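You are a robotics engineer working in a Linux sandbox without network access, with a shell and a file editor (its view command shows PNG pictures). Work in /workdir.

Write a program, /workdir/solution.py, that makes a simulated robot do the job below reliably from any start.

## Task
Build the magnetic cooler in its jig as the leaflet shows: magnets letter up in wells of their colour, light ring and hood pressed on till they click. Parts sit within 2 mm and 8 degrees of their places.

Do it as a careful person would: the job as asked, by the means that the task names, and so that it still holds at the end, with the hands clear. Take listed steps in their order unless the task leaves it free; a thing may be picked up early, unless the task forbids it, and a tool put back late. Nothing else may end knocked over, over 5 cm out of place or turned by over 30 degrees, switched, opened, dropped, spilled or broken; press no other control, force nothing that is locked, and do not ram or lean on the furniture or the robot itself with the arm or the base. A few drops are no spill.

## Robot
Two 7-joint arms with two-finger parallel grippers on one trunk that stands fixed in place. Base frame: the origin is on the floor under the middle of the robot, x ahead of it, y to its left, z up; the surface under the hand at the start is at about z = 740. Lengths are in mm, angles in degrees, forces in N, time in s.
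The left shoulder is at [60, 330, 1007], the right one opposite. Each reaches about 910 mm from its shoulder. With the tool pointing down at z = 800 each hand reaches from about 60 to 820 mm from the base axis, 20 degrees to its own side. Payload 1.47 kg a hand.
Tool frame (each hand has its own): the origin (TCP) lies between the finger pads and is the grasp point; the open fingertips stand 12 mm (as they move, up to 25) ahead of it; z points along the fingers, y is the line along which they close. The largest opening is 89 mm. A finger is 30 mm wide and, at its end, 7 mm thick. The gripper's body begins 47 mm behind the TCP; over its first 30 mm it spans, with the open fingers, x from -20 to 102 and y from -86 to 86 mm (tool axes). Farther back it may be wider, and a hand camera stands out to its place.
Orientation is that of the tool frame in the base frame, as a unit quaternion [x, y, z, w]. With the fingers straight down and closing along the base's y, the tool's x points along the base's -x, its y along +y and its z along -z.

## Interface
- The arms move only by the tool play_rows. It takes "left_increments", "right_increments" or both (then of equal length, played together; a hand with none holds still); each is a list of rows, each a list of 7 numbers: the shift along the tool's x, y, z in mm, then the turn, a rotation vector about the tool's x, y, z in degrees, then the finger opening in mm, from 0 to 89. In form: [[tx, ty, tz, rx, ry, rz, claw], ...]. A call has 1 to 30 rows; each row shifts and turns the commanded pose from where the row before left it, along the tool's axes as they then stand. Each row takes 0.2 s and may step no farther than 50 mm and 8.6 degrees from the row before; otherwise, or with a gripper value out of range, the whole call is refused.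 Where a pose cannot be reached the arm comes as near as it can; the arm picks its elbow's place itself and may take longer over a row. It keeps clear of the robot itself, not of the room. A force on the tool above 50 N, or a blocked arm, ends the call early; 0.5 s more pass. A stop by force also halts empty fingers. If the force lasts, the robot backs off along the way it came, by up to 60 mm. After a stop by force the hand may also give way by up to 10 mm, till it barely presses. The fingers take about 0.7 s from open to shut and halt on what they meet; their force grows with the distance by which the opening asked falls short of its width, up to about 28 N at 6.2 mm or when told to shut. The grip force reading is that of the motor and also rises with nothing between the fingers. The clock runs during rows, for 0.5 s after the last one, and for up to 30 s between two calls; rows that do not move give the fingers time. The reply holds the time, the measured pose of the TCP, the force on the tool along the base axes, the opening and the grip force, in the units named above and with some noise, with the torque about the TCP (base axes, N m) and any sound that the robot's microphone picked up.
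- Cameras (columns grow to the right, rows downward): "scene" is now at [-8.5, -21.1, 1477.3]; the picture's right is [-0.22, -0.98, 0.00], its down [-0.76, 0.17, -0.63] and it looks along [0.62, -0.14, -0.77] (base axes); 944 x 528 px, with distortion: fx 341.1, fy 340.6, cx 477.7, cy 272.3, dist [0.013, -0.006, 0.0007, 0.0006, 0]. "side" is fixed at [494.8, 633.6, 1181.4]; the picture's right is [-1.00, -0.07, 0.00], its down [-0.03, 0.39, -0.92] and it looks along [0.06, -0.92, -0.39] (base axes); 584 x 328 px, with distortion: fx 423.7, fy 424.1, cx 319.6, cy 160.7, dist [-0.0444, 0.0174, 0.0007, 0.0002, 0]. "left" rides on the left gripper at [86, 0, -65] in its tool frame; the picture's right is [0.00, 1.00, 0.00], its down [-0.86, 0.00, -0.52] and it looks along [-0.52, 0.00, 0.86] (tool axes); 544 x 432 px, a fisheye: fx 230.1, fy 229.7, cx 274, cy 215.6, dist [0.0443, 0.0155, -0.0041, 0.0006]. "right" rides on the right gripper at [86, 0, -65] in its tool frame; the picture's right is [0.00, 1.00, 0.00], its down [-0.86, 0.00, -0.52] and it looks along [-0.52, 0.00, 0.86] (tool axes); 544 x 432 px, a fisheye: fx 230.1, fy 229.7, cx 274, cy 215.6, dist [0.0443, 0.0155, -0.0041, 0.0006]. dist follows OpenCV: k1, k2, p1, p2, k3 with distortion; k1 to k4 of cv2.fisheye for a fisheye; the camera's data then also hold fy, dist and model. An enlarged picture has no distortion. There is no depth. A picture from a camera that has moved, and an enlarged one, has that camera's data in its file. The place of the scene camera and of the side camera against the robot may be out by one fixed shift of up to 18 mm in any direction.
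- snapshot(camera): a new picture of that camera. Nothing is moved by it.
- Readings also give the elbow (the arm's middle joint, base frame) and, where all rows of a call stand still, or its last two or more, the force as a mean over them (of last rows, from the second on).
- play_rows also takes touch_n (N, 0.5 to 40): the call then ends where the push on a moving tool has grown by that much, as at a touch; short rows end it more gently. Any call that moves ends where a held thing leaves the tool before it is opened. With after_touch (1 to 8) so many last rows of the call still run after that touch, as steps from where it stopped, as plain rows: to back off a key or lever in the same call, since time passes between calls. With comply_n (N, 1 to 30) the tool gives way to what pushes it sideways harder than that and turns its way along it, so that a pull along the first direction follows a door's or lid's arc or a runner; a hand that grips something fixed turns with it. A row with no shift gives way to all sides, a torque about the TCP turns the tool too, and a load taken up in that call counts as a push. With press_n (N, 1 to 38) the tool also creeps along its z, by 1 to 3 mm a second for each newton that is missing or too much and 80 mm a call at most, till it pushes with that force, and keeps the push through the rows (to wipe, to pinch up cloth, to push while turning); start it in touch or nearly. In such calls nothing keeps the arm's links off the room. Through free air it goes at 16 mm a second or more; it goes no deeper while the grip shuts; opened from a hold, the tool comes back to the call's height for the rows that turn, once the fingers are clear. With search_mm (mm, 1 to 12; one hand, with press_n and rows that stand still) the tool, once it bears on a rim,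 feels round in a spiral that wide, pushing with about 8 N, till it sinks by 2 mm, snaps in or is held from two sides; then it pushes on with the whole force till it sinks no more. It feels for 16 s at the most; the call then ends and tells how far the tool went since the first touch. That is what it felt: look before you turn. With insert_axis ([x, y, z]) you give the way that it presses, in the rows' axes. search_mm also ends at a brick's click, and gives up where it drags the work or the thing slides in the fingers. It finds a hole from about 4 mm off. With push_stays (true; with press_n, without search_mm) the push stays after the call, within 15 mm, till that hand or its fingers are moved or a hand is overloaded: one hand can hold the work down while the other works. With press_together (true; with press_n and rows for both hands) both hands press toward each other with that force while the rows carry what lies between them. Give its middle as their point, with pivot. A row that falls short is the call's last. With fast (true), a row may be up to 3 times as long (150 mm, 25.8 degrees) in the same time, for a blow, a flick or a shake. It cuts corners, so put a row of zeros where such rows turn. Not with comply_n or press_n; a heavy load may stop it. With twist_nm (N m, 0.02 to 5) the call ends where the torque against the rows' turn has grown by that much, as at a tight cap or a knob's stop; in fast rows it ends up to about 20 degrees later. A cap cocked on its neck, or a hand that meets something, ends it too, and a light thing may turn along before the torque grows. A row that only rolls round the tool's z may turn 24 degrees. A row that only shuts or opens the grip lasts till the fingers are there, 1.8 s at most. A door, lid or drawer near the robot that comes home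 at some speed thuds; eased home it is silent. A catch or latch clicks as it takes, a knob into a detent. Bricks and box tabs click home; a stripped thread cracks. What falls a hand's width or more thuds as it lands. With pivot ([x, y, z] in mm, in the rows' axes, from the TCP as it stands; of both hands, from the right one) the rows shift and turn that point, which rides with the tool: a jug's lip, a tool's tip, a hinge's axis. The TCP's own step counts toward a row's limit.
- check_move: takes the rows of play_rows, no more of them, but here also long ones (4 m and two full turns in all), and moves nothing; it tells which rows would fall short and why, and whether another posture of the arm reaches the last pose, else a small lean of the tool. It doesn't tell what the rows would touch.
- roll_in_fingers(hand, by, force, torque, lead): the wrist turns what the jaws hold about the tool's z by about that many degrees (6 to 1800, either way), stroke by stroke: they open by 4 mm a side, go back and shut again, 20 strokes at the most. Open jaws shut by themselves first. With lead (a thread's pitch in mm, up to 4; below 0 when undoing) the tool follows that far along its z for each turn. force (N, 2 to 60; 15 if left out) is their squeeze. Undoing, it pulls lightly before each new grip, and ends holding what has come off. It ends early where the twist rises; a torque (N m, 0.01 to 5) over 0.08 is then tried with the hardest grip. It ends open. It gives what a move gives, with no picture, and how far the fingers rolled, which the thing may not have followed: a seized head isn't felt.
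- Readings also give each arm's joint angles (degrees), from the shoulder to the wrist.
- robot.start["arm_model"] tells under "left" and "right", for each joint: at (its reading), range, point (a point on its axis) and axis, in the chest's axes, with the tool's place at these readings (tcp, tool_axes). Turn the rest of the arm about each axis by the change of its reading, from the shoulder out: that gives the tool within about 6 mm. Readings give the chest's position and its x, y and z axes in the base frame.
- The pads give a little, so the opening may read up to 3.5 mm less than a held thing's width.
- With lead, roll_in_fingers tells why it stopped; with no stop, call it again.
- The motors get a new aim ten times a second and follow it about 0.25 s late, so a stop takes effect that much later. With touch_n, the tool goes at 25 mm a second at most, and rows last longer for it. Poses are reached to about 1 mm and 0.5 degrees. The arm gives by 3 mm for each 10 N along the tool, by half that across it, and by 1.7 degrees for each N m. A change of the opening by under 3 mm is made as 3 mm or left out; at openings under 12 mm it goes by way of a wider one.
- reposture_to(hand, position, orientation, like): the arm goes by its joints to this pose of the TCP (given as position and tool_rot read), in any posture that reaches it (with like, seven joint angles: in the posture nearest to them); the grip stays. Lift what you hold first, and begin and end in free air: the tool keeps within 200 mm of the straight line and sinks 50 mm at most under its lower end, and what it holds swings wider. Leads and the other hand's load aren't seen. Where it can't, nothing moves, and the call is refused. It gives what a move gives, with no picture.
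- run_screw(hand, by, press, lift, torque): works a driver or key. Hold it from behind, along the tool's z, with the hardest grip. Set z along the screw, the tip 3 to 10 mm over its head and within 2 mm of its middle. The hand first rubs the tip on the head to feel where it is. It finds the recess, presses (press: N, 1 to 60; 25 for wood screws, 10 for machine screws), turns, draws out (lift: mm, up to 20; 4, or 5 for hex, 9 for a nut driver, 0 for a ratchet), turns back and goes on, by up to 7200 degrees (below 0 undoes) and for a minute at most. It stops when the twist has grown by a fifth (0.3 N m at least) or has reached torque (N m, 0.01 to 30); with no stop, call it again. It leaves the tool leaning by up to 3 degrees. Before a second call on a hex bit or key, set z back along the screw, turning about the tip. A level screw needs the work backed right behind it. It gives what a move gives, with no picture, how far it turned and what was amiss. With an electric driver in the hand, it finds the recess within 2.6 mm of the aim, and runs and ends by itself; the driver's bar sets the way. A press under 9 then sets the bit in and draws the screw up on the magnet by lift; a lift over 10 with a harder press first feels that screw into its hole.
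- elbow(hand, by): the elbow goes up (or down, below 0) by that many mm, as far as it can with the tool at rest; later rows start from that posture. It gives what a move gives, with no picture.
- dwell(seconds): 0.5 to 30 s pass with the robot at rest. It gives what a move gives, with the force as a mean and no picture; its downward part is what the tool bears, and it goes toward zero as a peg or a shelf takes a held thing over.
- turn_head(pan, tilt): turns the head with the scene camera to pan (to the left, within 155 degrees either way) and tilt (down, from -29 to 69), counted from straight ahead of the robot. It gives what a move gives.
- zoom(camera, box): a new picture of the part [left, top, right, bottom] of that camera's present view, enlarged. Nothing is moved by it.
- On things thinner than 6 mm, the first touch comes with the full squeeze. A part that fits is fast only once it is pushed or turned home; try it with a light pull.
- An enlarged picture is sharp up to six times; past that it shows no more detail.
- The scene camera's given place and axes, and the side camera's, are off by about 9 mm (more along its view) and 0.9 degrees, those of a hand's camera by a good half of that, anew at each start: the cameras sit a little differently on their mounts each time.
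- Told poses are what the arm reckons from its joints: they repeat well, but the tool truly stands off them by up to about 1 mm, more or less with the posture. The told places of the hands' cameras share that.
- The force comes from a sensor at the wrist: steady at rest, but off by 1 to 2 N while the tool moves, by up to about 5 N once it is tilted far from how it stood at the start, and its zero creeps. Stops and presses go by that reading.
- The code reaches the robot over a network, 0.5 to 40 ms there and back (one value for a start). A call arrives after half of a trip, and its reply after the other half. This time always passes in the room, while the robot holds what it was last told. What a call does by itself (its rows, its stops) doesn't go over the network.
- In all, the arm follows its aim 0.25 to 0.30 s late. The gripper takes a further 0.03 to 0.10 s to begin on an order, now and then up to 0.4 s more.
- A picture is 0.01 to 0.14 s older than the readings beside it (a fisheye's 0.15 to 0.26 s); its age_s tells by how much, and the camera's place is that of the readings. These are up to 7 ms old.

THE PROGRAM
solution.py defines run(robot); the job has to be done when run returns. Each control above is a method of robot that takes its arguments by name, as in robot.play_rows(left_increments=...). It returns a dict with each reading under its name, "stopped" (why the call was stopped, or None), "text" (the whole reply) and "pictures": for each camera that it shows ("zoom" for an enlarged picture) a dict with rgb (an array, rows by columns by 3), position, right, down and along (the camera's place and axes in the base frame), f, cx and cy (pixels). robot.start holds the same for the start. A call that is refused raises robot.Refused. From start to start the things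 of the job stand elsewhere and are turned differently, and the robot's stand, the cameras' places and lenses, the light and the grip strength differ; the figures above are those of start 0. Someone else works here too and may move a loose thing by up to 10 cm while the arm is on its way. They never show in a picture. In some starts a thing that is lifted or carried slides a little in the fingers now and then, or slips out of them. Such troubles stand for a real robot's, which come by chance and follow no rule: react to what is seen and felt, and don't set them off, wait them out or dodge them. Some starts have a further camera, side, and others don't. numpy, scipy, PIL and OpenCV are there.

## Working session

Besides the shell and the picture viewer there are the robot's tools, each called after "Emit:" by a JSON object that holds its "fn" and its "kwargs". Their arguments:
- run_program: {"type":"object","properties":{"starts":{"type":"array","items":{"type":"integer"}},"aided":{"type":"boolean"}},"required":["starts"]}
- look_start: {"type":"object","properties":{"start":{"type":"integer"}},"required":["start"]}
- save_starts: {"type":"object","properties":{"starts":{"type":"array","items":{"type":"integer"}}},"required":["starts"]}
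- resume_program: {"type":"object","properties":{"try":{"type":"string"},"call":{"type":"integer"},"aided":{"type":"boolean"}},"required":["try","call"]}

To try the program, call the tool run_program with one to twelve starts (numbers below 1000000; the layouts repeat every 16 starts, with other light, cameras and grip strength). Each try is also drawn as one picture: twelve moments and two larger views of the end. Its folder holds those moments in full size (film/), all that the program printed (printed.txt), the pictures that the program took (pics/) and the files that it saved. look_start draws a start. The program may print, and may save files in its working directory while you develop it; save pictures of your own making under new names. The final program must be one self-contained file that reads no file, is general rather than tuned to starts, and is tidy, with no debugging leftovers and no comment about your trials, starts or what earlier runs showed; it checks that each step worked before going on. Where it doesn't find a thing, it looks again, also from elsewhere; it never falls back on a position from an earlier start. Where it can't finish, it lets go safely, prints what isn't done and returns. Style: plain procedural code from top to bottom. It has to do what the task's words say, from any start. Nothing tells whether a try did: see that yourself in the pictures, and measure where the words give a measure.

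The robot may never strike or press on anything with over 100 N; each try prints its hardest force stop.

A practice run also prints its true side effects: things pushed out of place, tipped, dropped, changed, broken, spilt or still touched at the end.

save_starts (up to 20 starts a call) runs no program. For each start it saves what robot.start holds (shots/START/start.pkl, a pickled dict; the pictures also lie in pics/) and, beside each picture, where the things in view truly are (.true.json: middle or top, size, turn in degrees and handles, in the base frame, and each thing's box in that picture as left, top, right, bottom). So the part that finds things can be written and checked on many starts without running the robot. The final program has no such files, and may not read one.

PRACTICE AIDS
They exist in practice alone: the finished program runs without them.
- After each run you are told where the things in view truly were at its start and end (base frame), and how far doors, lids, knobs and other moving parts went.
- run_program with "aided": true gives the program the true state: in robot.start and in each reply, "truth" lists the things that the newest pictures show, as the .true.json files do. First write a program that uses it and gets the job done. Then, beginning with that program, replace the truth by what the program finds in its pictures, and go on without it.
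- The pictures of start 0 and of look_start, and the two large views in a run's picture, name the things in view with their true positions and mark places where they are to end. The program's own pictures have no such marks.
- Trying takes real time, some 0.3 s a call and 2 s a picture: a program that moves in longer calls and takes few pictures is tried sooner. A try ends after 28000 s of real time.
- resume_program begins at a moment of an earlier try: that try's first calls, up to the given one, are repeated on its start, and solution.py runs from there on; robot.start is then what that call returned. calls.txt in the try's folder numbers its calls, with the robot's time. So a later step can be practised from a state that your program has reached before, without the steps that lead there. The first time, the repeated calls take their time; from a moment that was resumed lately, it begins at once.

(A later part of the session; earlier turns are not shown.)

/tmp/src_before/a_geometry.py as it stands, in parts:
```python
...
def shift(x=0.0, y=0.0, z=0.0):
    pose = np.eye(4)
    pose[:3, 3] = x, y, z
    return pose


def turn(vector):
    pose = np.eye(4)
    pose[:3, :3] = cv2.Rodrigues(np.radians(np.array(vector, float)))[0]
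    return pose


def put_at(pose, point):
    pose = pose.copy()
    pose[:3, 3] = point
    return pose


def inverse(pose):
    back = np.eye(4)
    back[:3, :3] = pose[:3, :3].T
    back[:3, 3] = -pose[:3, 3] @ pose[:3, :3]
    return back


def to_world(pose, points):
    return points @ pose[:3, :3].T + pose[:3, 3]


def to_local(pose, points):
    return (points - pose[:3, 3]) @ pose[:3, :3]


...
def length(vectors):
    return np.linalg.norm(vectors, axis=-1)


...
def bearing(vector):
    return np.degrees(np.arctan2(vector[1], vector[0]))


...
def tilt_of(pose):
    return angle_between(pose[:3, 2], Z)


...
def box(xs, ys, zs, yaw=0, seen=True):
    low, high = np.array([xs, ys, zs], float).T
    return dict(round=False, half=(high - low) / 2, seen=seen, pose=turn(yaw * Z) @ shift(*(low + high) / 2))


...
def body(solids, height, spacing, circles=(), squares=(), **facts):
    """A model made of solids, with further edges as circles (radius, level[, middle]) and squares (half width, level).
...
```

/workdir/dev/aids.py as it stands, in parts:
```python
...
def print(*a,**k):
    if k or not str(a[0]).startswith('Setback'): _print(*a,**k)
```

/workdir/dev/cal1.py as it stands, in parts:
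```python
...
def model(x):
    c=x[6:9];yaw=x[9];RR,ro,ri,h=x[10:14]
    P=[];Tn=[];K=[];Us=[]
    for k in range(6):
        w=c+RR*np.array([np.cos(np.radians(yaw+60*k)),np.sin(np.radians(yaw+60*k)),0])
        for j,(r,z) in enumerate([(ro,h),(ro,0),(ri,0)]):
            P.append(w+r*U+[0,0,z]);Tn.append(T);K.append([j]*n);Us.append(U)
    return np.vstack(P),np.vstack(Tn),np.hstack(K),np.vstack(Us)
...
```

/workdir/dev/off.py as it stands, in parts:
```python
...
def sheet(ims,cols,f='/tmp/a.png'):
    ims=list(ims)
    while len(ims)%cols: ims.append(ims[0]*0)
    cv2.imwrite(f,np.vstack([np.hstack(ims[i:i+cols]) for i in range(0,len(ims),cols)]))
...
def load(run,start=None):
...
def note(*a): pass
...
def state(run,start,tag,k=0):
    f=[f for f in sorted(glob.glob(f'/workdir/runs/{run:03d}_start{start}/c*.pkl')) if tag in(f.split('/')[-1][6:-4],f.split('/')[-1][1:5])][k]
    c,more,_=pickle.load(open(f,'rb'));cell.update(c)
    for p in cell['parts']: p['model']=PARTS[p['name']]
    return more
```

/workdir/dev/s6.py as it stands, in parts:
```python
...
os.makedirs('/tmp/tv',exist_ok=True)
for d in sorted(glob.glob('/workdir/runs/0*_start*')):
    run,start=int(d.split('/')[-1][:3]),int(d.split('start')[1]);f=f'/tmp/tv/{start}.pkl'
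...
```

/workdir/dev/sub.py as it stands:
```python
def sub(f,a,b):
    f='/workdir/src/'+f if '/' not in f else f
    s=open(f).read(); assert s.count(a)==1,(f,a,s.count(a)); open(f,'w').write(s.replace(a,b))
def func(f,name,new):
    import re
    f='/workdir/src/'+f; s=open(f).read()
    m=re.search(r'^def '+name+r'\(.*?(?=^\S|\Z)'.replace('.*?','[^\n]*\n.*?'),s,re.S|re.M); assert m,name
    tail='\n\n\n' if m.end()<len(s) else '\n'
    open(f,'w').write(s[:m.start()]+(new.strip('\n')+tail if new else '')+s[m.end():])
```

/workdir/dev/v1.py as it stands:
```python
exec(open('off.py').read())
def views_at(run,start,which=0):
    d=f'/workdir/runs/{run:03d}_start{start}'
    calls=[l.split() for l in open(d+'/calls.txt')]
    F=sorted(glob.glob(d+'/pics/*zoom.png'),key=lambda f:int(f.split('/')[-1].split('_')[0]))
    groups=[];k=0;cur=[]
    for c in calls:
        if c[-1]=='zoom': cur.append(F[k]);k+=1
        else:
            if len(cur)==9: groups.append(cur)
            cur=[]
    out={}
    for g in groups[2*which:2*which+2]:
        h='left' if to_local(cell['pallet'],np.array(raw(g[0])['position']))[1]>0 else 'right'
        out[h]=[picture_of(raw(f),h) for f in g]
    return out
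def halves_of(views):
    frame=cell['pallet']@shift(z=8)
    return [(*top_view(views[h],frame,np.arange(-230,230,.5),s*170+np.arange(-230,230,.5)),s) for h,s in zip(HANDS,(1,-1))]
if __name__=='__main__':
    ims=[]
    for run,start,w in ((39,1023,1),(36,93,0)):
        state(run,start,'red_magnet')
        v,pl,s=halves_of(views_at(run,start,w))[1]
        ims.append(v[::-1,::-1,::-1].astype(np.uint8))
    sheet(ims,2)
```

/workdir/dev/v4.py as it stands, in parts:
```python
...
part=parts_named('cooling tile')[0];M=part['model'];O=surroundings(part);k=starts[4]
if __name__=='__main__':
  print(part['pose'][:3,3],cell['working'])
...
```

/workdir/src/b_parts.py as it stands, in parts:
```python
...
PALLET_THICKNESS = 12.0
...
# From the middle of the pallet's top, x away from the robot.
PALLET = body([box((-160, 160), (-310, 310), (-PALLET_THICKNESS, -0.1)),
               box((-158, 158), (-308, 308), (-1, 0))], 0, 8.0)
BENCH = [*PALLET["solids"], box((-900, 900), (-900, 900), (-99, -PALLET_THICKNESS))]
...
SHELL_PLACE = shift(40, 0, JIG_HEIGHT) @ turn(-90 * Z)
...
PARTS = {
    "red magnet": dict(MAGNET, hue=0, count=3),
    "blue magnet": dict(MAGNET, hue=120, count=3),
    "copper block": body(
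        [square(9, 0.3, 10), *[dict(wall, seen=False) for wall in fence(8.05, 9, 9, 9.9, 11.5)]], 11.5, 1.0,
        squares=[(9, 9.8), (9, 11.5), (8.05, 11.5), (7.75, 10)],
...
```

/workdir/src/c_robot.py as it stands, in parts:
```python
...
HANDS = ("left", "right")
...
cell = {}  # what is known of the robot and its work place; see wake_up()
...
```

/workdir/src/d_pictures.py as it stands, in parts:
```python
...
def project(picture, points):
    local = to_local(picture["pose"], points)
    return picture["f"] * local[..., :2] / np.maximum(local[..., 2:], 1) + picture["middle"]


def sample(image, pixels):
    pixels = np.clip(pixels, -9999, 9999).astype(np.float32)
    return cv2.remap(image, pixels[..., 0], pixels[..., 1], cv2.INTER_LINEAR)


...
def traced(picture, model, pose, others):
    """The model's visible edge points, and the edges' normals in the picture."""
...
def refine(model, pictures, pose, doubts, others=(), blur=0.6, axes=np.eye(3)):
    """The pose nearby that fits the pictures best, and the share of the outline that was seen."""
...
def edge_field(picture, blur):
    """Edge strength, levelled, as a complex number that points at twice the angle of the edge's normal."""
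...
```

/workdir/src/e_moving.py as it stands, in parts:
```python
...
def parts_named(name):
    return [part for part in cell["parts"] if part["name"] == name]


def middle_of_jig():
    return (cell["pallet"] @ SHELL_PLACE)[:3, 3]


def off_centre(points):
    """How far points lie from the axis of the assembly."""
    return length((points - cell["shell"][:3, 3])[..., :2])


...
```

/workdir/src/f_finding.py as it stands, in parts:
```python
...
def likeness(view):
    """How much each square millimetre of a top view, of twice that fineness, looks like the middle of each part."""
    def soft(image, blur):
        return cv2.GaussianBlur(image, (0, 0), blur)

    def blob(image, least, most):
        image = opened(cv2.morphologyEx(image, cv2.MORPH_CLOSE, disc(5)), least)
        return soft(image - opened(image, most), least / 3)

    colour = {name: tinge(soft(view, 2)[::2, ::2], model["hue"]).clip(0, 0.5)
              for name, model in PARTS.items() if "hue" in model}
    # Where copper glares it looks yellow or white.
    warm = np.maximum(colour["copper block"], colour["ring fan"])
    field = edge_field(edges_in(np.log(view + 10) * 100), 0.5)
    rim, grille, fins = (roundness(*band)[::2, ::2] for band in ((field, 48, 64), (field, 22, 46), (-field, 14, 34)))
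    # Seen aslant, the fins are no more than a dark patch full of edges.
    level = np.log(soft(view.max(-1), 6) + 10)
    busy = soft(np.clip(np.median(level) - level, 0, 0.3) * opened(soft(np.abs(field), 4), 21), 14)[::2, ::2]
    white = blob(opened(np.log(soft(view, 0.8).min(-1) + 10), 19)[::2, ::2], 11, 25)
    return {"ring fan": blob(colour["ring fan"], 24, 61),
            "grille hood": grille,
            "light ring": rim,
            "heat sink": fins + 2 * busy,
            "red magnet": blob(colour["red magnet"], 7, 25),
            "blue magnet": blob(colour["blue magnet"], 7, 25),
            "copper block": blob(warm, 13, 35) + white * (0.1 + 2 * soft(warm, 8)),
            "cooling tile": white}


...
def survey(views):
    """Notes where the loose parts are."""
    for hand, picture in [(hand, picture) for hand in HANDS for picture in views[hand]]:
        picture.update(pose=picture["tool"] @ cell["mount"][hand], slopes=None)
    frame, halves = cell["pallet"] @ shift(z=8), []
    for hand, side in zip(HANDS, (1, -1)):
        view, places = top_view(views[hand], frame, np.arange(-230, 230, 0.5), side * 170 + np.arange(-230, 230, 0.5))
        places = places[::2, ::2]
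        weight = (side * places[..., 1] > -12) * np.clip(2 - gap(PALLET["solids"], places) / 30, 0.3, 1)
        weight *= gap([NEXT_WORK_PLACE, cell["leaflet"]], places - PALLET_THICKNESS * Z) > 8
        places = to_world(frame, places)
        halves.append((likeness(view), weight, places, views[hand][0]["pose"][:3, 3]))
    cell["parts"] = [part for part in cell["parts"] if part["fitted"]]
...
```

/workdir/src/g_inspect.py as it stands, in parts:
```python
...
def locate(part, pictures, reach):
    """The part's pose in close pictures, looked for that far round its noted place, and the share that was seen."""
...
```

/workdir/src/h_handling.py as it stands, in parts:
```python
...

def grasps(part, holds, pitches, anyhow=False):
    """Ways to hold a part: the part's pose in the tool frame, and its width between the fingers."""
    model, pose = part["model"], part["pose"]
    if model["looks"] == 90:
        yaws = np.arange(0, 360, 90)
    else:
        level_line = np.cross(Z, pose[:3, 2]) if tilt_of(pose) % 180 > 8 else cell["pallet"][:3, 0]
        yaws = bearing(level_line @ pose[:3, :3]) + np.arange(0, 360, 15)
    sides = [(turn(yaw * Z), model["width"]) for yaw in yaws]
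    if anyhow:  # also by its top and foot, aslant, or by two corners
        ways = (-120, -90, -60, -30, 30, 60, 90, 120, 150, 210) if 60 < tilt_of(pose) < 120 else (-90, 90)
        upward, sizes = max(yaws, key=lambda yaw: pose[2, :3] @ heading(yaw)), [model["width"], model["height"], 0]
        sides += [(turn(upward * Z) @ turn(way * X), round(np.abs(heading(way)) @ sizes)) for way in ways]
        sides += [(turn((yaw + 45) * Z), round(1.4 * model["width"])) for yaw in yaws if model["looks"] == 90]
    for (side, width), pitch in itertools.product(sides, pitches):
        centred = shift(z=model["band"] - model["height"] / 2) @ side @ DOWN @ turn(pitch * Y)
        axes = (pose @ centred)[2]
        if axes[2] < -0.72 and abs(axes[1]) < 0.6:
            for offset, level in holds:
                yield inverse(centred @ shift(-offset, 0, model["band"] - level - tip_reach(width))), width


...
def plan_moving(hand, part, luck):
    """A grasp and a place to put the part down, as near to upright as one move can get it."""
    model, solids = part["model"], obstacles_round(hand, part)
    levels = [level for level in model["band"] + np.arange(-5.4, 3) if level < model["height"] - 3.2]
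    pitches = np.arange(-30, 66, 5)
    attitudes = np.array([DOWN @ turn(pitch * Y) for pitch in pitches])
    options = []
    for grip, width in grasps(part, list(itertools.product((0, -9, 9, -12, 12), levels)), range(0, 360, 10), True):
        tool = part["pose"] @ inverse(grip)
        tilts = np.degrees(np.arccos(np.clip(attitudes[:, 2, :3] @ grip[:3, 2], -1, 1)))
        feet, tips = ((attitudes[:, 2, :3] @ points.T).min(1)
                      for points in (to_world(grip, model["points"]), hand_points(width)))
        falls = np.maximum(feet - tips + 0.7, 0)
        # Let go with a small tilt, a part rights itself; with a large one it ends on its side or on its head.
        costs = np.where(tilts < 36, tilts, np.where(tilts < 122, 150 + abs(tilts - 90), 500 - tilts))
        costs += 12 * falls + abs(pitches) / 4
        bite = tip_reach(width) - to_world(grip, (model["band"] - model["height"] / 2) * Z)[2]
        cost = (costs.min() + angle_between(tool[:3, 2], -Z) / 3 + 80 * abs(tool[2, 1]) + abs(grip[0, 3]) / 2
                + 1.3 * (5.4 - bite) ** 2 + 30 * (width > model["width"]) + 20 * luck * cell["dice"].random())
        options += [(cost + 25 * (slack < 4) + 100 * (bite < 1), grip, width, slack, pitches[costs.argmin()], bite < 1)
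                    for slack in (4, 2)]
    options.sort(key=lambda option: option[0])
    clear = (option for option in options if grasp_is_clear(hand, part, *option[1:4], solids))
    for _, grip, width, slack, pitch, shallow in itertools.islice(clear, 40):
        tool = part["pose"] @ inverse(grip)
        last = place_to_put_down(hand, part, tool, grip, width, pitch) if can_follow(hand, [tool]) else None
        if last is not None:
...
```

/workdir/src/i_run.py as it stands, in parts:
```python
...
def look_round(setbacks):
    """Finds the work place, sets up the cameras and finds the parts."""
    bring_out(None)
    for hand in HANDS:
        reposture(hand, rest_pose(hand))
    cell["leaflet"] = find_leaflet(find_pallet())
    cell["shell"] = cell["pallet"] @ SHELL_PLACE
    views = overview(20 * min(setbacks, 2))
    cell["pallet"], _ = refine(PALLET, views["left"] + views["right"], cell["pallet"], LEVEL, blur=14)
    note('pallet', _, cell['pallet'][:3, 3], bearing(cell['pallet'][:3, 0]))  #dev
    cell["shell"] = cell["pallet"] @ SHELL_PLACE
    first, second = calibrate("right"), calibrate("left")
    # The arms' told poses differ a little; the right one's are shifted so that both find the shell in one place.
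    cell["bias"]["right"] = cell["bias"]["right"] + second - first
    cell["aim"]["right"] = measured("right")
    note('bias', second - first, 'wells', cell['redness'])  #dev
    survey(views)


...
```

```bash
cd /workdir/dev && ls ../runs | cut -c1-3 | uniq -c | tr '\n' ' '; cat > v7.py <<'E'
exec(open('v1.py').read().split("if __name__")[0])
import os
for d in sorted(glob.glob('/workdir/runs/0[34]*')):
    run,start=int(d.split('/')[-1][:3]),int(d.split('start')[-1])
    if run not in(36,39,41,43): continue
    try: state(run,start,'red_magnet')
    except Exception as e: continue
    V=views_at(run,start);P=V['left']+V['right']
    for p in P: p['fingers']=p['fingers']
    y0=bearing(cell['pallet'][:3,0]);ys=bearing(cell['shell'][:3,0])+90
    t=time.time()
    g=cell['shell']@inverse(SHELL_PLACE)
    q,s=refine(PALLET,P,g,(1,1,.5,.001,.001,1),blur=2)
    q2,s2=refine(PALLET,P,cell['pallet'],(1,1,.5,.001,.001,3),blur=8)
    print(run,start,f'{y0:.2f} shell {ys:.2f} refit {bearing(q[:3,0]):.2f} {s:.2f}',(q@SHELL_PLACE)[:3,3]-middle_of_jig(),f'wide {bearing(q2[:3,0]):.2f} {s2:.2f} {time.time()-t:.1f}')
E
python3 v7.py
```

```text
      1 002       1 003       1 004       1 005       1 006       1 007       1 008       4 009       1 010       1 011       1 012       1 013       1 014       1 015       1 016       1 017       1 018       3 019       1 020       3 021       3 022       1 023       1 024       1 025       7 026       9 027       9 028      10 029      10 030       6 035      12 036       1 037       1 038      12 039       1 040      12 041      12 042       3 043 36 146 0.28 shell 0.01 refit 0.00 0.77 [ 0.13  0.02 -3.65] wide 0.00 0.77 1.4
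36 153 0.02 shell -0.07 refit -0.03 0.82 [ 0.15  0.53 -3.44] wide -0.03 0.82 1.4
36 158 -0.17 shell 0.11 refit 0.06 0.82 [ 0.08 -0.16 -3.72] wide 0.06 0.82 1.5
36 64 0.19 shell -0.20 refit -0.08 0.74 [ 0.06  0.15 -3.71] wide -0.08 0.74 1.5
36 81 0.08 shell 0.10 refit -0.02 0.79 [ 0.18  0.24 -3.73] wide -0.02 0.79 1.9
36 84 0.18 shell -0.05 refit 0.09 0.79 [-0.41  0.07 -3.43] wide 0.09 0.79 1.6
36 85 0.15 shell -0.09 refit 0.06 0.78 [-0.02 -0.05 -3.44] wide 0.06 0.78 2.1
36 90 2.17 shell 0.04 refit 0.14 0.75 [ 0.01 -0.03 -3.75] wide 0.14 0.75 1.7
36 91 0.56 shell -0.13 refit -0.02 0.79 [-0.35  0.38 -3.63] wide -0.02 0.79 1.6
36 92 0.34 shell -0.01 refit 0.02 0.76 [ 0.14  0.03 -3.5 ] wide 0.02 0.76 1.8
36 93 -0.42 shell 0.17 refit 0.04 0.77 [-0.42  0.46 -3.87] wide 0.04 0.78 1.6
36 95 0.25 shell 0.16 refit 0.06 0.78 [-0.11  0.34 -3.79] wide 0.06 0.78 1.5
39 1008 -0.07 shell 0.23 refit 0.11 0.74 [-0.05  0.64 -3.42] wide 0.11 0.75 1.6
39 1009 -0.13 shell 0.18 refit 0.11 0.84 [ 0.06  0.14 -3.29] wide 0.11 0.83 1.7
39 1010 0.07 shell 0.01 refit 0.04 0.81 [-0.07  0.12 -3.24] wide 0.04 0.82 1.5
39 1011 -0.71 shell -0.23 refit -0.08 0.74 [ 0.12 -0.21 -3.05] wide -0.08 0.74 1.6
39 1014 0.11 shell 0.07 refit -0.06 0.80 [-0.31 -0.5  -3.25] wide -0.06 0.80 1.6
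39 1015 -0.30 shell 0.02 refit 0.04 0.85 [-0.11  0.03 -3.68] wide 0.04 0.85 1.5
39 1016 0.24 shell -0.10 refit -0.05 0.80 [ 0.27  0.12 -3.28] wide -0.05 0.80 1.5
39 1018 0.31 shell -0.02 refit 0.02 0.81 [ 0.13 -0.07 -3.48] wide 0.02 0.81 1.5
39 1020 0.16 shell 0.09 refit 0.05 0.79 [ 0.02 -0.35 -3.77] wide 0.05 0.79 1.5
39 1021 0.07 shell -0.02 refit -0.12 0.78 [-0.18 -0.02 -3.56] wide -0.12 0.77 1.8
39 1022 0.09 shell 0.11 refit 0.03 0.84 [ 0.53  0.18 -3.49] wide 0.03 0.84 2.3
39 1023 0.87 shell 0.09 refit 0.04 0.70 [ 0.51  0.4  -3.21] wide 0.05 0.71 1.6
41 1120 -0.20 shell -0.05 refit 0.06 0.77 [-0.2   0.35 -3.62] wide 0.06 0.76 1.5
41 1123 -0.16 shell -0.11 refit 0.04 0.78 [ 0.29 -0.55 -3.37] wide 0.04 0.78 1.5
41 1124 0.05 shell 0.01 refit 0.04 0.83 [ 0.04 -0.63 -3.62] wide 0.04 0.82 1.5
41 1125 -0.06 shell 0.11 refit 0.01 0.75 [-0.31  0.47 -3.76] wide 0.01 0.75 1.8
41 1129 0.18 shell -0.02 refit 0.08 0.81 [ 0.05  0.03 -3.75] wide 0.07 0.80 1.4
41 1130 -0.11 shell 0.07 refit 0.03 0.79 [ 0.02 -0.07 -3.45] wide 0.03 0.79 1.5
41 1131 -0.31 shell 0.13 refit 0.11 0.80 [-0.11  0.22 -3.89] wide 0.11 0.80 1.7
41 1135 0.18 shell -0.10 refit -0.05 0.81 [ 0.26  0.47 -3.58] wide -0.05 0.82 1.5
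41 1139 -0.18 shell -0.03 refit -0.03 0.81 [-0.14 -0.25 -3.27] wide -0.03 0.81 1.5
41 1140 0.09 shell -0.07 refit 0.02 0.84 [ 0.27  0.3  -3.56] wide 0.02 0.84 1.5
41 1145 -0.40 shell 0.05 refit 0.03 0.78 [-0.45 -0.15 -3.32] wide 0.02 0.78 1.6
41 1149 -0.53 shell -0.18 refit -0.06 0.79 [-0.54  0.35 -3.51] wide -0.06 0.78 1.5
43 2000 0.24 shell -0.11 refit -0.03 0.77 [-0.08 -0.09 -3.7 ] wide -0.03 0.77 1.5
43 2005 1.21 shell 0.18 refit 0.02 0.75 [ 0.21  0.13 -3.36] wide 0.03 0.75 1.5
43 2014 1.27 shell 0.19 refit 0.17 0.80 [-0.1  -0.18 -3.92] wide 0.17 0.80 1.5
```

```bash
cd /workdir/dev && cat > v7.py <<'E'
exec(open('v1.py').read().split("if __name__")[0])
import os
for run,start in ((36,90),(36,153),(39,1015),(41,1140),(43,2014)):
    state(run,start,'red_magnet')
    V=views_at(run,start);P=V['left']+V['right']
    g=cell['shell']@inverse(SHELL_PLACE)
    for rim in (2,3,4,5,6):
        M=body([box((-160, 160), (-310, 310), (-PALLET_THICKNESS, -0.1)),box((-160+rim, 160-rim), (-310+rim, 310-rim), (-1, 0))], 0, 8.0)
        q,s=refine(M,P,g,(1,1,3,.001,.001,1),blur=2)
        print(run,start,rim,f' refit {bearing(q[:3,0]):.2f} {s:.2f}',(q@SHELL_PLACE)[:3,3]-middle_of_jig())
state(43,2000,'blue_magnet',-4)
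L,pic=load(43,2000)
P=[pic(527.35,'right',k) for k in (-1,0)]
ims=[]
for p in P:
    im=p['rgb'].astype(np.uint8).copy()
    for y,z,c in ((310,0,(255,0,0)),(308,0,(0,255,0)),(306,0,(0,0,255)),(310,-12,(255,255,0))):
        for u in project(p,to_world(cell['pallet'],np.array([[x,y,z] for x in range(-60,60,3)]))): cv2.circle(im,tuple(np.round(u).astype(int)),1,c,-1)
    ims.append(cv2.resize(im,(600,600))[:,:,::-1])
sheet(ims,2)
E
python3 v7.py
```

```text
36 90 2  refit 0.14 0.75 [ 0.01 -0.03 -3.87]
36 90 3  refit 0.14 0.57 [ 0.07  0.01 -2.75]
36 90 4  refit -0.01 0.45 [-0.08 -0.97 -1.87]
36 90 5  refit 0.03 0.44 [-0.71  0.01  1.17]
36 90 6  refit 0.14 0.48 [-1.9   1.87  0.23]
36 153 2  refit -0.03 0.82 [ 0.15  0.52 -3.54]
36 153 3  refit -0.04 0.61 [ 0.27  0.39 -2.49]
36 153 4  refit -0.02 0.48 [0.14 0.53 0.21]
36 153 5  refit -0.02 0.49 [0.13 0.51 2.38]
36 153 6  refit -0.03 0.54 [0.17 0.45 4.33]
39 1015 2  refit 0.04 0.85 [-0.11  0.02 -3.79]
39 1015 3  refit 0.03 0.57 [ 0.02  0.04 -2.67]
39 1015 4  refit 0.06 0.48 [-0.05  0.31  0.03]
39 1015 5  refit 0.04 0.51 [0.03 0.43 2.28]
39 1015 6  refit 0.05 0.53 [0.14 0.55 4.3 ]
41 1140 2  refit 0.02 0.84 [ 0.27  0.31 -3.67]
41 1140 3  refit 0.01 0.56 [ 0.36  0.22 -2.55]
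41 1140 4  refit 0.02 0.45 [ 1.1   0.21 -2.26]
41 1140 5  refit 0.01 0.49 [0.35 0.6  2.36]
41 1140 6  refit 0.01 0.53 [0.48 0.72 4.33]
43 2014 2  refit 0.17 0.80 [-0.1  -0.18 -4.03]
43 2014 3  refit 0.14 0.60 [ 0.08 -0.29 -2.94]
43 2014 4  refit 0.19 0.44 [ 0.02  0.24 -0.53]
43 2014 5  refit 0.15 0.48 [0.21 0.11 1.92]
43 2014 6  refit 0.14 0.50 [0.4  0.17 3.91]
```

View /tmp/a.png

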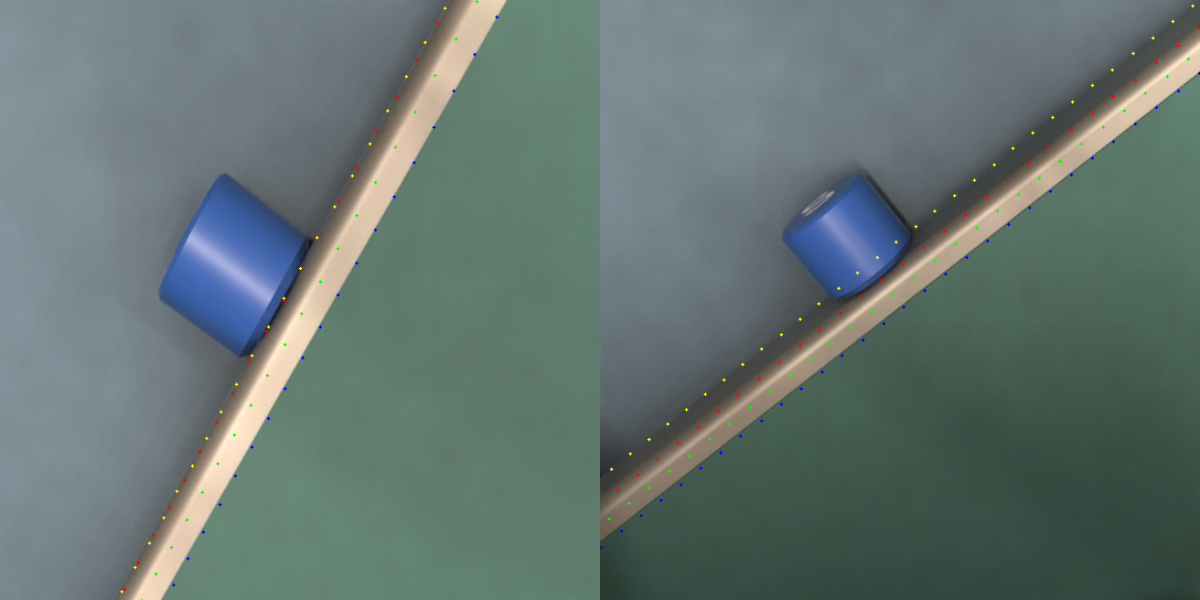

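```bash
cd /workdir/dev && cat > e_tmp.py <<'E'
from sub import *
sub('b_parts.py','''PALLET = body([box((-160, 160), (-310, 310), (-PALLET_THICKNESS, -0.1)),
               box((-158, 158), (-308, 308), (-1, 0))], 0, 8.0)''','''PALLET = body([box((-160, 160), (-310, 310), (-PALLET_THICKNESS, -0.2), seen=False),
               box((-158.2, 158.2), (-308.2, 308.2), (-1, -0.1)), box((-156, 156), (-306, 306), (-1, 0))], 0, 8.0)''')
sub('f_finding.py','''    for hand, picture in [(hand, picture) for hand in HANDS for picture in views[hand]]:
        picture.update(pose=picture["tool"] @ cell["mount"][hand], slopes=None)
''','''    for picture in views["left"] + views["right"]:
        del picture["slopes"]
''')
sub('i_run.py','''    note('bias', second - first, 'wells', cell['redness'])  #dev
''','''    for hand in HANDS:
        for picture in views[hand]:
            picture["pose"] = picture["tool"] @ cell["mount"][hand]
    turned, _ = refine(PALLET, views["left"] + views["right"], cell["pallet"], (1, 1, 0.5, 0.001, 0.001, 3), blur=8)
    cell["pallet"] = put_at(turned, middle_of_jig()) @ shift(*-SHELL_PLACE[:3, 3])
    note('bias', second - first, 'wells', cell['redness'], 'yaw', bearing(turned[:3, 0]), _)  #dev
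''')
E
PYTHONPATH=. python3 e_tmp.py; grep -n "PALLET\[" ../src/*.py
cat > v7.py <<'E'
exec(open('v1.py').read().split("if __name__")[0])
for run,start in ((36,90),(36,153),(39,1015),(39,1023),(39,1011),(41,1140),(43,2014),(43,2005)):
    state(run,start,'red_magnet')
    V=views_at(run,start);P=V['left']+V['right']
    q,s=refine(PALLET,P,cell['pallet'],(1,1,.5,.001,.001,3),blur=8)
    print(run,start,f' refit {bearing(q[:3,0]):.2f} {s:.2f}',(q@SHELL_PLACE)[:3,3]-middle_of_jig())
E
python3 v7.py
cat > v8.py <<'E'
exec(open('off.py').read())
state(43,2000,'blue_magnet',-4)
can_follow=lambda *a:True
part=[p for p in parts_named('blue magnet') if not p['fitted']][0];M=part['model']
for tilt,yaws in ((0,[0]),(90,range(0,181,9))):
  for yaw in yaws:
    o=[]
    for g in (0.5,-.7):
        pose=turn(yaw*Z)@turn(-tilt*X);pts=to_world(pose,M['points'])
        part['pose']=cell['pallet']@put_at(pose,[-17,310+g-pts[:,1].min(),-12-pts[:,2].min()])
        t=time.time();p=plan_moving('right',part,0)
        o.append(f"{p and (p['grip'][:3,3].round(1),p['width'],p['slack'],bool(p['shallow']),round(tilt_of(p['last']@p['grip'])))} {time.time()-t:.0f}s")
    print(tilt,yaw,*o)
E
python3 v8.py
```

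```text
../src/b_parts.py:14:BENCH = [*PALLET["solids"], box((-900, 900), (-900, 900), (-99, -PALLET_THICKNESS))]
../src/f_finding.py:149:        weight = (side * places[..., 1] > -12) * np.clip(2 - gap(PALLET["solids"], places) / 30, 0.3, 1)
../src/f_finding.py:168:            beside = gap(PALLET["solids"], to_local(frame, point)) > 2
36 90  refit 0.13 0.84 [ 0.08 -0.1  -0.06]
36 153  refit -0.03 0.91 [0.18 0.45 0.32]
39 1015  refit 0.04 0.93 [0.11 0.23 0.12]
39 1023  refit 0.04 0.78 [0.49 0.06 0.46]
39 1011  refit -0.07 0.82 [ 0.06 -0.25  0.72]
41 1140  refit 0.01 0.91 [0.54 0.32 0.14]
43 2014  refit 0.15 0.87 [ 0.21 -0.08 -0.15]
43 2005  refit 0.02 0.82 [0.14 0.26 0.38]
0 0 (array([12. , -0. , 20.6]), 12, 4, False, 0) 1s (array([12. , -0. , 20.6]), 12, 2, False, 0) 2s
90 0 (array([12. , -0. , 19.6]), 12, 2, False, 90) 1s (array([12. , -0. , 19.6]), 12, 2, False, 90) 1s
90 9 None 5s None 5s
90 18 None 5s None 5s
90 27 (array([12. , -0. , 20.7]), 15, 2, False, 90) 2s (array([12. , -0. , 22.7]), 15, 2, False, 90) 3s
90 36 (array([12. , -0. , 20.7]), 15, 2, False, 90) 2s None 5s
90 45 None 5s None 5s
90 54 (array([12. ,  0. , 20.7]), 15, 2, False, 90) 2s None 5s
90 63 (array([12. , -0. , 20.7]), 15, 2, False, 90) 2s (array([12. , -0. , 20.7]), 15, 2, False, 90) 2s
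90 72 None 5s None 5s
90 81 None 5s None 5s
90 90 (array([12. , -0. , 19.6]), 10, 4, False, 90) 1s (array([12. , -0. , 19.6]), 10, 2, False, 90) 1s
90 99 None 5s None 6s
90 108 None 5s None 5s
90 117 (array([12. , -0. , 20.7]), 15, 2, False, 90) 2s (array([12. , -0. , 20.7]), 15, 2, False, 90) 2s
90 126 (array([12. , -0. , 20.7]), 15, 2, False, 90) 2s (array([12. , -0. , 26.7]), 15, 2, True, 90) 5s
90 135 None 5s None 5s
90 144 (array([12. ,  0. , 20.7]), 15, 2, False, 90) 2s None 4s
90 153 (array([12. ,  0. , 20.7]), 15, 2, False, 90) 3s (array([12. ,  0. , 20.7]), 15, 2, False, 90) 3s
90 162 None 5s None 5s
90 171 None 5s None 5s
90 180 (array([12. , -0. , 19.6]), 12, 2, False, 90) 1s (array([12. , -0. , 19.6]), 12, 2, False, 90) 1s
```

```bash
cd /workdir/dev && cat > e_tmp.py <<'E'
from sub import *
sub('h_handling.py','''        ways = (-120, -90, -60, -30, 30, 60, 90, 120, 150, 210) if 60 < tilt_of(pose) < 120 else (-90, 90)
''','''        ways = range(15, 360, 15) if on_its_side(part) else (-90, 90)
''')
sub('h_handling.py','''def grasps(part''','''def on_its_side(part):
    return 60 < tilt_of(part["pose"]) < 120


def grasps(part''')
sub('h_handling.py','''    options = []
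    for grip, width in grasps(part, list(itertools.product((0, -9, 9, -12, 12), levels)), range(0, 360, 10), True):
''','''    offsets, options = (0, -9, 9, -12, 12) + (-15, 15) * bool(on_its_side(part)), []
    for grip, width in grasps(part, list(itertools.product(offsets, levels)), range(0, 360, 10), True):
''')
sub('h_handling.py','''80 * abs(tool[2, 1]) + abs(grip[0, 3]) / 2
''','''80 * abs(tool[2, 1]) + (grip[0, 3] / 7) ** 4
''')
E
PYTHONPATH=. python3 e_tmp.py; python3 v8.py
```

```text
0 0 (array([12. , -0. , 20.6]), 12, 4, False, 0) 1s (array([12. , -0. , 20.6]), 12, 2, False, 0) 2s
90 0 (array([15. ,  0. , 20.6]), 12, 4, False, 90) 2s (array([15. ,  0. , 20.6]), 12, 4, False, 90) 2s
90 9 (array([15. , -0. , 19.6]), 12, 2, False, 90) 3s (array([15. , -0. , 19.6]), 12, 2, False, 90) 3s
90 18 (array([15. ,  0. , 21.6]), 12, 2, False, 90) 4s (array([15. , -0. , 20.7]), 14, 4, False, 90) 4s
90 27 (array([15. ,  0. , 20.7]), 15, 4, False, 90) 4s (array([15. ,  0. , 20.7]), 15, 4, False, 90) 4s
90 36 (array([15. , -0. , 20.7]), 15, 4, False, 90) 4s (array([15. , -0. , 20.7]), 15, 4, False, 90) 4s
90 45 (array([12. , -0. , 20.7]), 16, 4, False, 90) 3s (array([12. , -0. , 19.7]), 16, 4, False, 90) 3s
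90 54 (array([15. ,  0. , 20.7]), 16, 4, False, 90) 4s (array([15. ,  0. , 20.7]), 15, 4, False, 90) 4s
90 63 (array([15. ,  0. , 20.7]), 15, 4, False, 90) 4s (array([15. ,  0. , 20.7]), 15, 4, False, 90) 4s
90 72 (array([15. , -0. , 19.6]), 10, 2, False, 90) 4s (array([15. ,  0. , 20.6]), 13, 4, False, 90) 4s
90 81 (array([15. ,  0. , 22.6]), 10, 4, False, 90) 3s (array([15. ,  0. , 19.6]), 10, 2, False, 90) 4s
90 90 (array([12. , -0. , 19.6]), 10, 4, False, 90) 2s (array([15. , -0. , 20.6]), 10, 4, False, 90) 3s
90 99 (array([15. ,  0. , 22.6]), 10, 4, False, 90) 3s (array([15. ,  0. , 19.6]), 10, 2, False, 90) 4s
90 108 (array([15. ,  0. , 19.6]), 10, 2, False, 90) 4s (array([15. ,  0. , 20.6]), 13, 4, False, 90) 5s
90 117 (array([15. , -0. , 20.7]), 15, 4, False, 90) 4s (array([15. , -0. , 20.7]), 15, 4, False, 90) 4s
90 126 (array([15. , -0. , 20.7]), 16, 4, False, 90) 4s (array([15. , -0. , 20.7]), 15, 4, False, 90) 4s
90 135 (array([12. , -0. , 20.7]), 16, 4, False, 90) 3s (array([15. , -0. , 20.7]), 16, 4, False, 90) 4s
90 144 (array([15. , -0. , 20.7]), 15, 4, False, 90) 4s (array([15. , -0. , 20.7]), 15, 4, False, 90) 4s
90 153 (array([15. , -0. , 20.7]), 15, 4, False, 90) 4s (array([15. , -0. , 20.7]), 15, 4, False, 90) 4s
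90 162 (array([15. ,  0. , 21.6]), 12, 2, False, 90) 4s (array([15. , -0. , 20.7]), 14, 4, False, 90) 4s
90 171 (array([15. ,  0. , 19.6]), 12, 2, False, 90) 4s (array([15. ,  0. , 19.6]), 12, 2, False, 90) 4s
90 180 (array([-15. ,   0. ,  20.6]), 12, 2, False, 35) 3s (array([15. ,  0. , 20.6]), 12, 4, False, 90) 3s
```

```bash
cd /workdir/dev && cat > e_tmp.py <<'E'
from sub import *
sub('h_handling.py','''80 * abs(tool[2, 1]) + (grip[0, 3] / 7) ** 4
                + 1.3 * (5.4 - bite) ** 2 + 30 * (width > model["width"]) + 20 * luck * cell["dice"].random())
''','''80 * abs(tool[2, 1]) + abs(grip[0, 3]) / 2
                + 30 * (abs(grip[0, 3]) > 14) + 1.3 * (5.4 - bite) ** 2 + 30 * (width > model["width"])
                + 20 * luck * cell["dice"].random())
''')
E
PYTHONPATH=. python3 e_tmp.py
cd ..; grep -h ' inspect ' runs/043_start2000/log.txt | cut -c1-150 | head -40; for r in 028 029 030 035 036 039 041 043; do echo $r $(cat runs/${r}_*/log.txt | grep -c ' inspect ') $(ls runs/${r}_*/pics | wc -l); done
```

```text
 106.2 inspect right red magnet [0.17 0.83 0.83] [ 662.9  -262.76  755.98] 0.0 
 147.3 inspect right red magnet [0.77 0.55 0.56 0.56 0.53] [ 624.93 -199.14  768.15] 0.77 
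 166.8 inspect left red magnet [0.07 0.75 0.75] [717.64  15.37 756.6 ] 0.0 
 214.2 inspect right red magnet [0.48 0.55 0.56 0.56 0.56] [ 608.   -170.45  768.23] 0.0 
 242.1 inspect left red magnet [0.2  0.84 0.84] [681.72  44.87 756.18] 0.0 
 275.7 inspect right red magnet [0.92 0.41 0.36 0.33 0.4 ] [629.71  15.27 754.77] 0.0 
 320.2 inspect right red magnet [0.27 0.81 0.81] [686.11 -21.52 756.29] 0.0 
 364.0 inspect right red magnet [0.33 0.53 0.54 0.6  0.6 ] [ 641.8  -171.63  768.57] 0.0 
 386.8 inspect right blue magnet [0.22 0.82 0.82] [ 570.63 -188.96  756.08] 0.0 
 421.7 inspect right blue magnet [0.87 0.56 0.57 0.58 0.55] [ 608.3  -190.58  767.82] 0.0 
 440.0 inspect right blue magnet [0.13 0.8  0.79] [ 525.89 -149.    756.16] 0.0 
 458.3 inspect right blue magnet [0.56 0.05 0.79 0.79] [ 567.53 -129.37  755.76] 0.0 
 505.7 inspect right blue magnet [0.5  0.57 0.58 0.59 0.56] [ 624.58 -162.04  768.19] 0.5 
 527.4 inspect right blue magnet [11.83  0.06  0.29  0.33] [567.9  135.4  743.16] 11.83 
 572.6 inspect right blue magnet [85.28  0.07  0.29  0.45] [566.89 135.11 744.4 ] 85.28 
 611.4 inspect left blue magnet [21.74  0.12  0.22  0.27] [567.19 135.16 743.42] 21.74 
 656.1 inspect left blue magnet [ 9.29 -0.    0.19  0.19  0.1 ] [654.33 135.95 743.98] 9.29 
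028 189 2737
029 300 4027
030 264 3719
035 0 119
036 362 3647
039 338 3751
041 387 3923
043 47 783
```

```bash
cd /workdir/dev && cat > x1.py <<'E'
"""x1.py TAG [subset]: runs locate over logged inspections"""
exec(open('off.py').read())
import os,random,multiprocessing as mp
cv2.setNumThreads(1)
def cases():
    out=[]
    for d in sorted(glob.glob('/workdir/runs/0*')):
        run,start=int(d.split('/')[-1][:3]),int(d.split('start')[-1])
        if run not in(30,36,39,41,43) and run<44 or not os.path.exists(d+'/log.txt'): continue
        C=sorted(glob.glob(d+'/c*.pkl'));CT=[int(f.split('/')[-1][1:5]) for f in C];used=set()
        if not C: continue
        for l in open(d+'/log.txt'):
            m=re.match(r'\s*([\d.]+) inspect (\w+) ([a-z ]+) \[(.*?)\] \[(.*?)\] ([\d.]+)',l)
            if m:
                t=float(m[1]);k=np.searchsorted(CT,t)-1
                if k in used or k<0: continue
                used.add(k)
                out.append(dict(run=run,start=start,t=t,hand=m[2],name=m[3],o=np.array(m[4].split(),float),p=np.array(m[5].split(),float),tilt=float(m[6]),ck='%04d'%CT[k]))
    return out
def setup(c):
    L,pic=load(c['run'],c['start']);state(c['run'],c['start'],c['ck'],-1)
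    cell['pallet']=put_at(np.eye(4),middle_of_jig())@shift(*-SHELL_PLACE[:3,3])
    part=min([p for p in parts_named(c['name']) if not p['fitted']],key=lambda p:off_centre(p['pose'][:3,3]))
    return part,[pic(c['t']-.05,c['hand'],k) for k in(-1,0)]
def one(c):
    try:
        part,P=setup(c);t=time.process_time()
        q,s=locate(part,P,8+part['model']['width']/3)
        return dict(c,q=q,s=s,dt=time.process_time()-t,o2=cell['o'],seat=off_centre(q[:3,3])<27)
    except Exception as e: return dict(c,q=np.eye(4),s=-1,dt=0,err=repr(e),seat=False,o2=0)
def subset():
    C=cases();random.seed(1)
    C=[c for c in C if c['run']<44]
    hard=[c for c in C if c['tilt']>10 or c['o'][1:].max()<.6*PARTS[c['name']]['shows']]
    rest=random.sample([c for c in C if not any(c is h for h in hard)],130)
    return hard+rest
if __name__=='__main__':
    if len(sys.argv)>2: exec(open(sys.argv[2]).read())
    S=subset();print(len(S))
    with mp.Pool(2) as p: R=p.map(one,S,4)
    pickle.dump(R,open(f'/tmp/loc_{sys.argv[1]}.pkl','wb'));print(sum(r['dt'] for r in R),[r['err'] for r in R if 'err' in r][:3])
E
export OMP_NUM_THREADS=1 OPENBLAS_NUM_THREADS=1; time timeout 570 python3 x1.py old
```

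```text
241
real	9m30.016s
user	0m0.471s
sys	0m0.066s
```

```bash
cd /workdir/dev && pkill -f x1.py; export OMP_NUM_THREADS=1 OPENBLAS_NUM_THREADS=1; cat > x2.py <<'E'
exec(open('x1.py').read().split("if __name__")[0])
S=subset()
for c in S[:3]+S[-4:]:
    t=time.time();r=one(c);print(c['run'],c['start'],c['t'],c['name'],c['o'],r['o2'],r['s'],r['dt'],time.time()-t,r.get('err'))
E
timeout 300 python3 x2.py
```

```text
30 54 646.7 copper block [12.94  0.53  0.53  0.53] [12.94  0.53  0.53  0.53] 0.5282210614884142 51.762154737 51.90952467918396 None
30 54 818.3 cooling tile [10.7  0.8] [10.7  0.8] 0.7966770482168032 0.25438367999999656 0.35393500328063965 None
30 55 567.6 copper block [12.68  0.66] [12.68  0.66] 0.6619146069379702 0.2762732320000012 0.3602776527404785 None
43 2000 421.7 blue magnet [0.87 0.56 0.57 0.58 0.55] [0.87 0.56 0.56 0.58 0.55] 0.5524666914562254 18.478103616 18.59281897544861 None
39 1014 162.7 red magnet [0.17 0.9  0.9 ] [0.17 0.9  0.9 ] 0.89688344639815 0.679049820000003 0.7698483467102051 None
41 1123 919.9 light ring [0.07 0.71 0.71] [0.07 0.71 0.71] 0.7111866196544082 1.242822872000005 1.3323726654052734 None
41 1149 591.8 blue magnet [0.34 0.81 0.82] [0.34 0.81 0.82] 0.8225072344312435 0.6657589269999988 0.754103422164917 None
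```

```bash
cd /workdir/dev && python3 - <<'E'
s=open('x1.py').read()
s=s.replace("    return hard+rest\n","""    def at_seat(c):
        state(c['run'],c['start'],c['ck'],-1);return off_centre(c['p'])<50
    return [c for c in hard+rest if at_seat(c)==('seat' in sys.argv[1])]
""")
open('x1.py','w').write(s)
E
cat > x3.py <<'E'
def promising(model, pictures, guesses, shifts, others, count):
    blurs = [0.45 * model["step"] * picture["f"] / to_local(picture["pose"], guesses[0][:3, 3])[2] for picture in pictures]
    fields = [edge_field(picture, blur) - HP*edge_field(picture, 3 * blur) for picture, blur in zip(pictures, blurs)]
    ranked, most_points = [], 100 if len(guesses) * len(shifts) > 500 else 400
    for pose in guesses:
        scores = np.zeros(len(shifts))
        for picture, field in zip(pictures, fields):
            points, normals = traced(picture, model, shift(z=shifts[:, 2].max()) @ pose, others)
            some = np.linspace(0, len(points) - 1, min(len(points), most_points)).astype(int)
            points, ways = to_world(pose, points[some]), ((normals[some] @ [1, -1j]) ** 2).astype(np.complex64)
            for first in range(0, len(shifts), 250):
                pixels = np.rint(project(picture, points + shifts[first:first + 250, None])).astype(int)
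                found = field[pixels[..., 1].clip(0, field.shape[0] - 1), pixels[..., 0].clip(0, field.shape[1] - 1)]
                scores[first:first + 250] += (found @ ways).real / (len(some) + 10)
        for _ in range(count if len(guesses) < count else 1):
            best = scores.argmax()
            ranked.append((scores[best], shift(*shifts[best]) @ pose))
            scores[length(shifts - shifts[best]) < 1.6 * model["step"]] = -1
    return [pose for _, pose in sorted(ranked, key=lambda entry: -entry[0])[:count]]
HP=1
E
export OMP_NUM_THREADS=1 OPENBLAS_NUM_THREADS=1; time python3 x1.py old; time python3 x1.py hp x3.py
cat > x4.py <<'E'
import pickle,sys,numpy as np
np.set_printoptions(precision=2,suppress=True,linewidth=200)
A,B=[pickle.load(open(f'/tmp/loc_{t}.pkl','rb')) for t in sys.argv[1:3]]
T=lambda r:round(np.degrees(np.arccos(np.clip(r['q'][2,2],-1,1))))
for a,b in zip(A,B):
    if abs(a['s']-b['s'])>.04 or len(sys.argv)>3 and b['s']<.55: print(a['run'],a['start'],a['t'],a['name'],f"{a['s']:.2f} T{T(a)} -> {b['s']:.2f} T{T(b)}",a['q'][:3,3].round(),(b['q']-a['q'])[:3,3].round(1))
print(len(A),sum(a['dt'] for a in A),sum(a['dt'] for a in B))
E
python3 x4.py old hp low
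```

```text
153
581.2285674629999 []
153
Still running in the background as job /tmp/bash_jobs.1000/ef6c07283e49 (pid 14197).
real	5m2.819s
user	9m48.034s
sys	0m3.470s
```

```bash
cat /tmp/bash_jobs.1000/ef6c07283e49/stdout
```

```text
153
581.2285674629999 []
153
834.2270356910003 []
30 67 520.2 blue magnet 0.05 T89 -> 0.05 T89 [579. 126. 766.] [0.  0.  0.5]
30 78 347.7 blue magnet 0.39 T0 -> 0.39 T0 [ 382. -155.  756.] [0. 0. 0.]
30 79 885.1 light ring 0.05 T44 -> 0.05 T44 [438. -54. 781.] [0. 0. 0.]
36 146 461.1 blue magnet 0.25 T64 -> 0.25 T64 [472. 278. 760.] [0. 0. 0.]
36 64 474.2 blue magnet 0.61 T91 -> 0.74 T90 [567. 134. 746.] [-0.4  0.2 -1.2]
36 64 1024.5 light ring 0.10 T46 -> 0.08 T46 [489. -96. 780.] [-1.7 -1.8  5. ]
36 84 103.2 red magnet 0.38 T0 -> 0.38 T0 [763. -48. 758.] [ 0.  0. -0.]
36 85 276.3 blue magnet 0.35 T0 -> 0.35 T0 [663. 256. 756.] [ 0. -0.  0.]
36 90 788.6 heat sink 0.07 T48 -> 0.07 T48 [ 482. -370.  783.] [0. 0. 0.]
36 95 251.0 red magnet 0.21 T96 -> 0.17 T100 [586. 173. 757.] [-2.4 -0.3  5.8]
39 1009 273.6 blue magnet 0.16 T54 -> 0.22 T53 [ 472. -110.  765.] [ 3.7  8.8 -0.3]
39 1015 162.9 red magnet 0.41 T0 -> 0.41 T0 [ 639. -140.  756.] [0. 0. 0.]
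39 1020 251.1 red magnet 0.38 T3 -> 0.38 T3 [676. 149. 757.] [0. 0. 0.]
39 1021 113.8 red magnet 0.06 T90 -> 0.06 T90 [ 628. -218.  759.] [0. 0. 0.]
39 1023 798.9 heat sink 0.28 T50 -> 0.29 T50 [ 546. -435.  778.] [-1.8  1.   1.1]
39 1023 837.6 heat sink -0.06 T0 -> 0.26 T55 [ 381. -376.  759.] [-9.2  1.3 28. ]
39 1023 878.4 heat sink 0.29 T51 -> 0.29 T51 [ 585. -433.  783.] [21.  -1.8 -2.2]
39 1023 919.0 heat sink 0.72 T37 -> 0.22 T11 [ 368. -221.  759.] [-0.3  0.6  4.9]
41 1120 412.0 blue magnet 0.06 T61 -> 0.06 T59 [ 515. -142.  759.] [-1.3 -2.3 -2.6]
41 1123 401.7 red magnet 0.09 T91 -> 0.10 T52 [674. -14. 756.] [  2.2 -19.    9.8]
41 1124 212.8 red magnet 0.53 T88 -> 0.76 T90 [635. -83. 758.] [0.1 0.2 0.2]
41 1135 227.1 red magnet 0.34 T0 -> 0.34 T0 [589. 161. 758.] [ 0.  0. -0.]
41 1139 455.1 blue magnet 0.19 T88 -> 0.21 T90 [564.   7. 765.] [-0.8  1.3  1.1]
41 1139 491.6 blue magnet 0.29 T104 -> 0.74 T90 [599.  54. 758.] [ 0.6 -0.2  0. ]
41 1145 1024.2 grille hood 0.09 T39 -> 0.09 T49 [ 713. -103.  790.] [ 6.2 20.7 -6.9]
41 1149 483.9 blue magnet 0.03 T56 -> 0.03 T56 [540. -41. 758.] [0. 0. 0.]
43 2000 275.7 red magnet 0.40 T0 -> 0.40 T0 [630.  15. 755.] [0. 0. 0.]
43 2000 527.4 blue magnet 0.31 T11 -> 0.71 T90 [568. 135. 743.] [ 0.2 -0.2  1.6]
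43 2000 572.6 blue magnet 0.45 T86 -> 0.69 T90 [567. 135. 744.] [ 0.6 -0.1  0.4]
43 2000 611.4 blue magnet 0.29 T30 -> 0.69 T90 [570. 135. 745.] [-1.4  0.3 -0.1]
43 2000 656.1 blue magnet 0.19 T65 -> 0.28 T86 [661. 135. 758.] [-5.  -0.6 -4.6]
41 1130 703.1 heat sink 0.54 T0 -> 0.54 T0 [ 470. -358.  762.] [ 0. -0. -0.]
153 581.2285674629999 834.2270356910003
```

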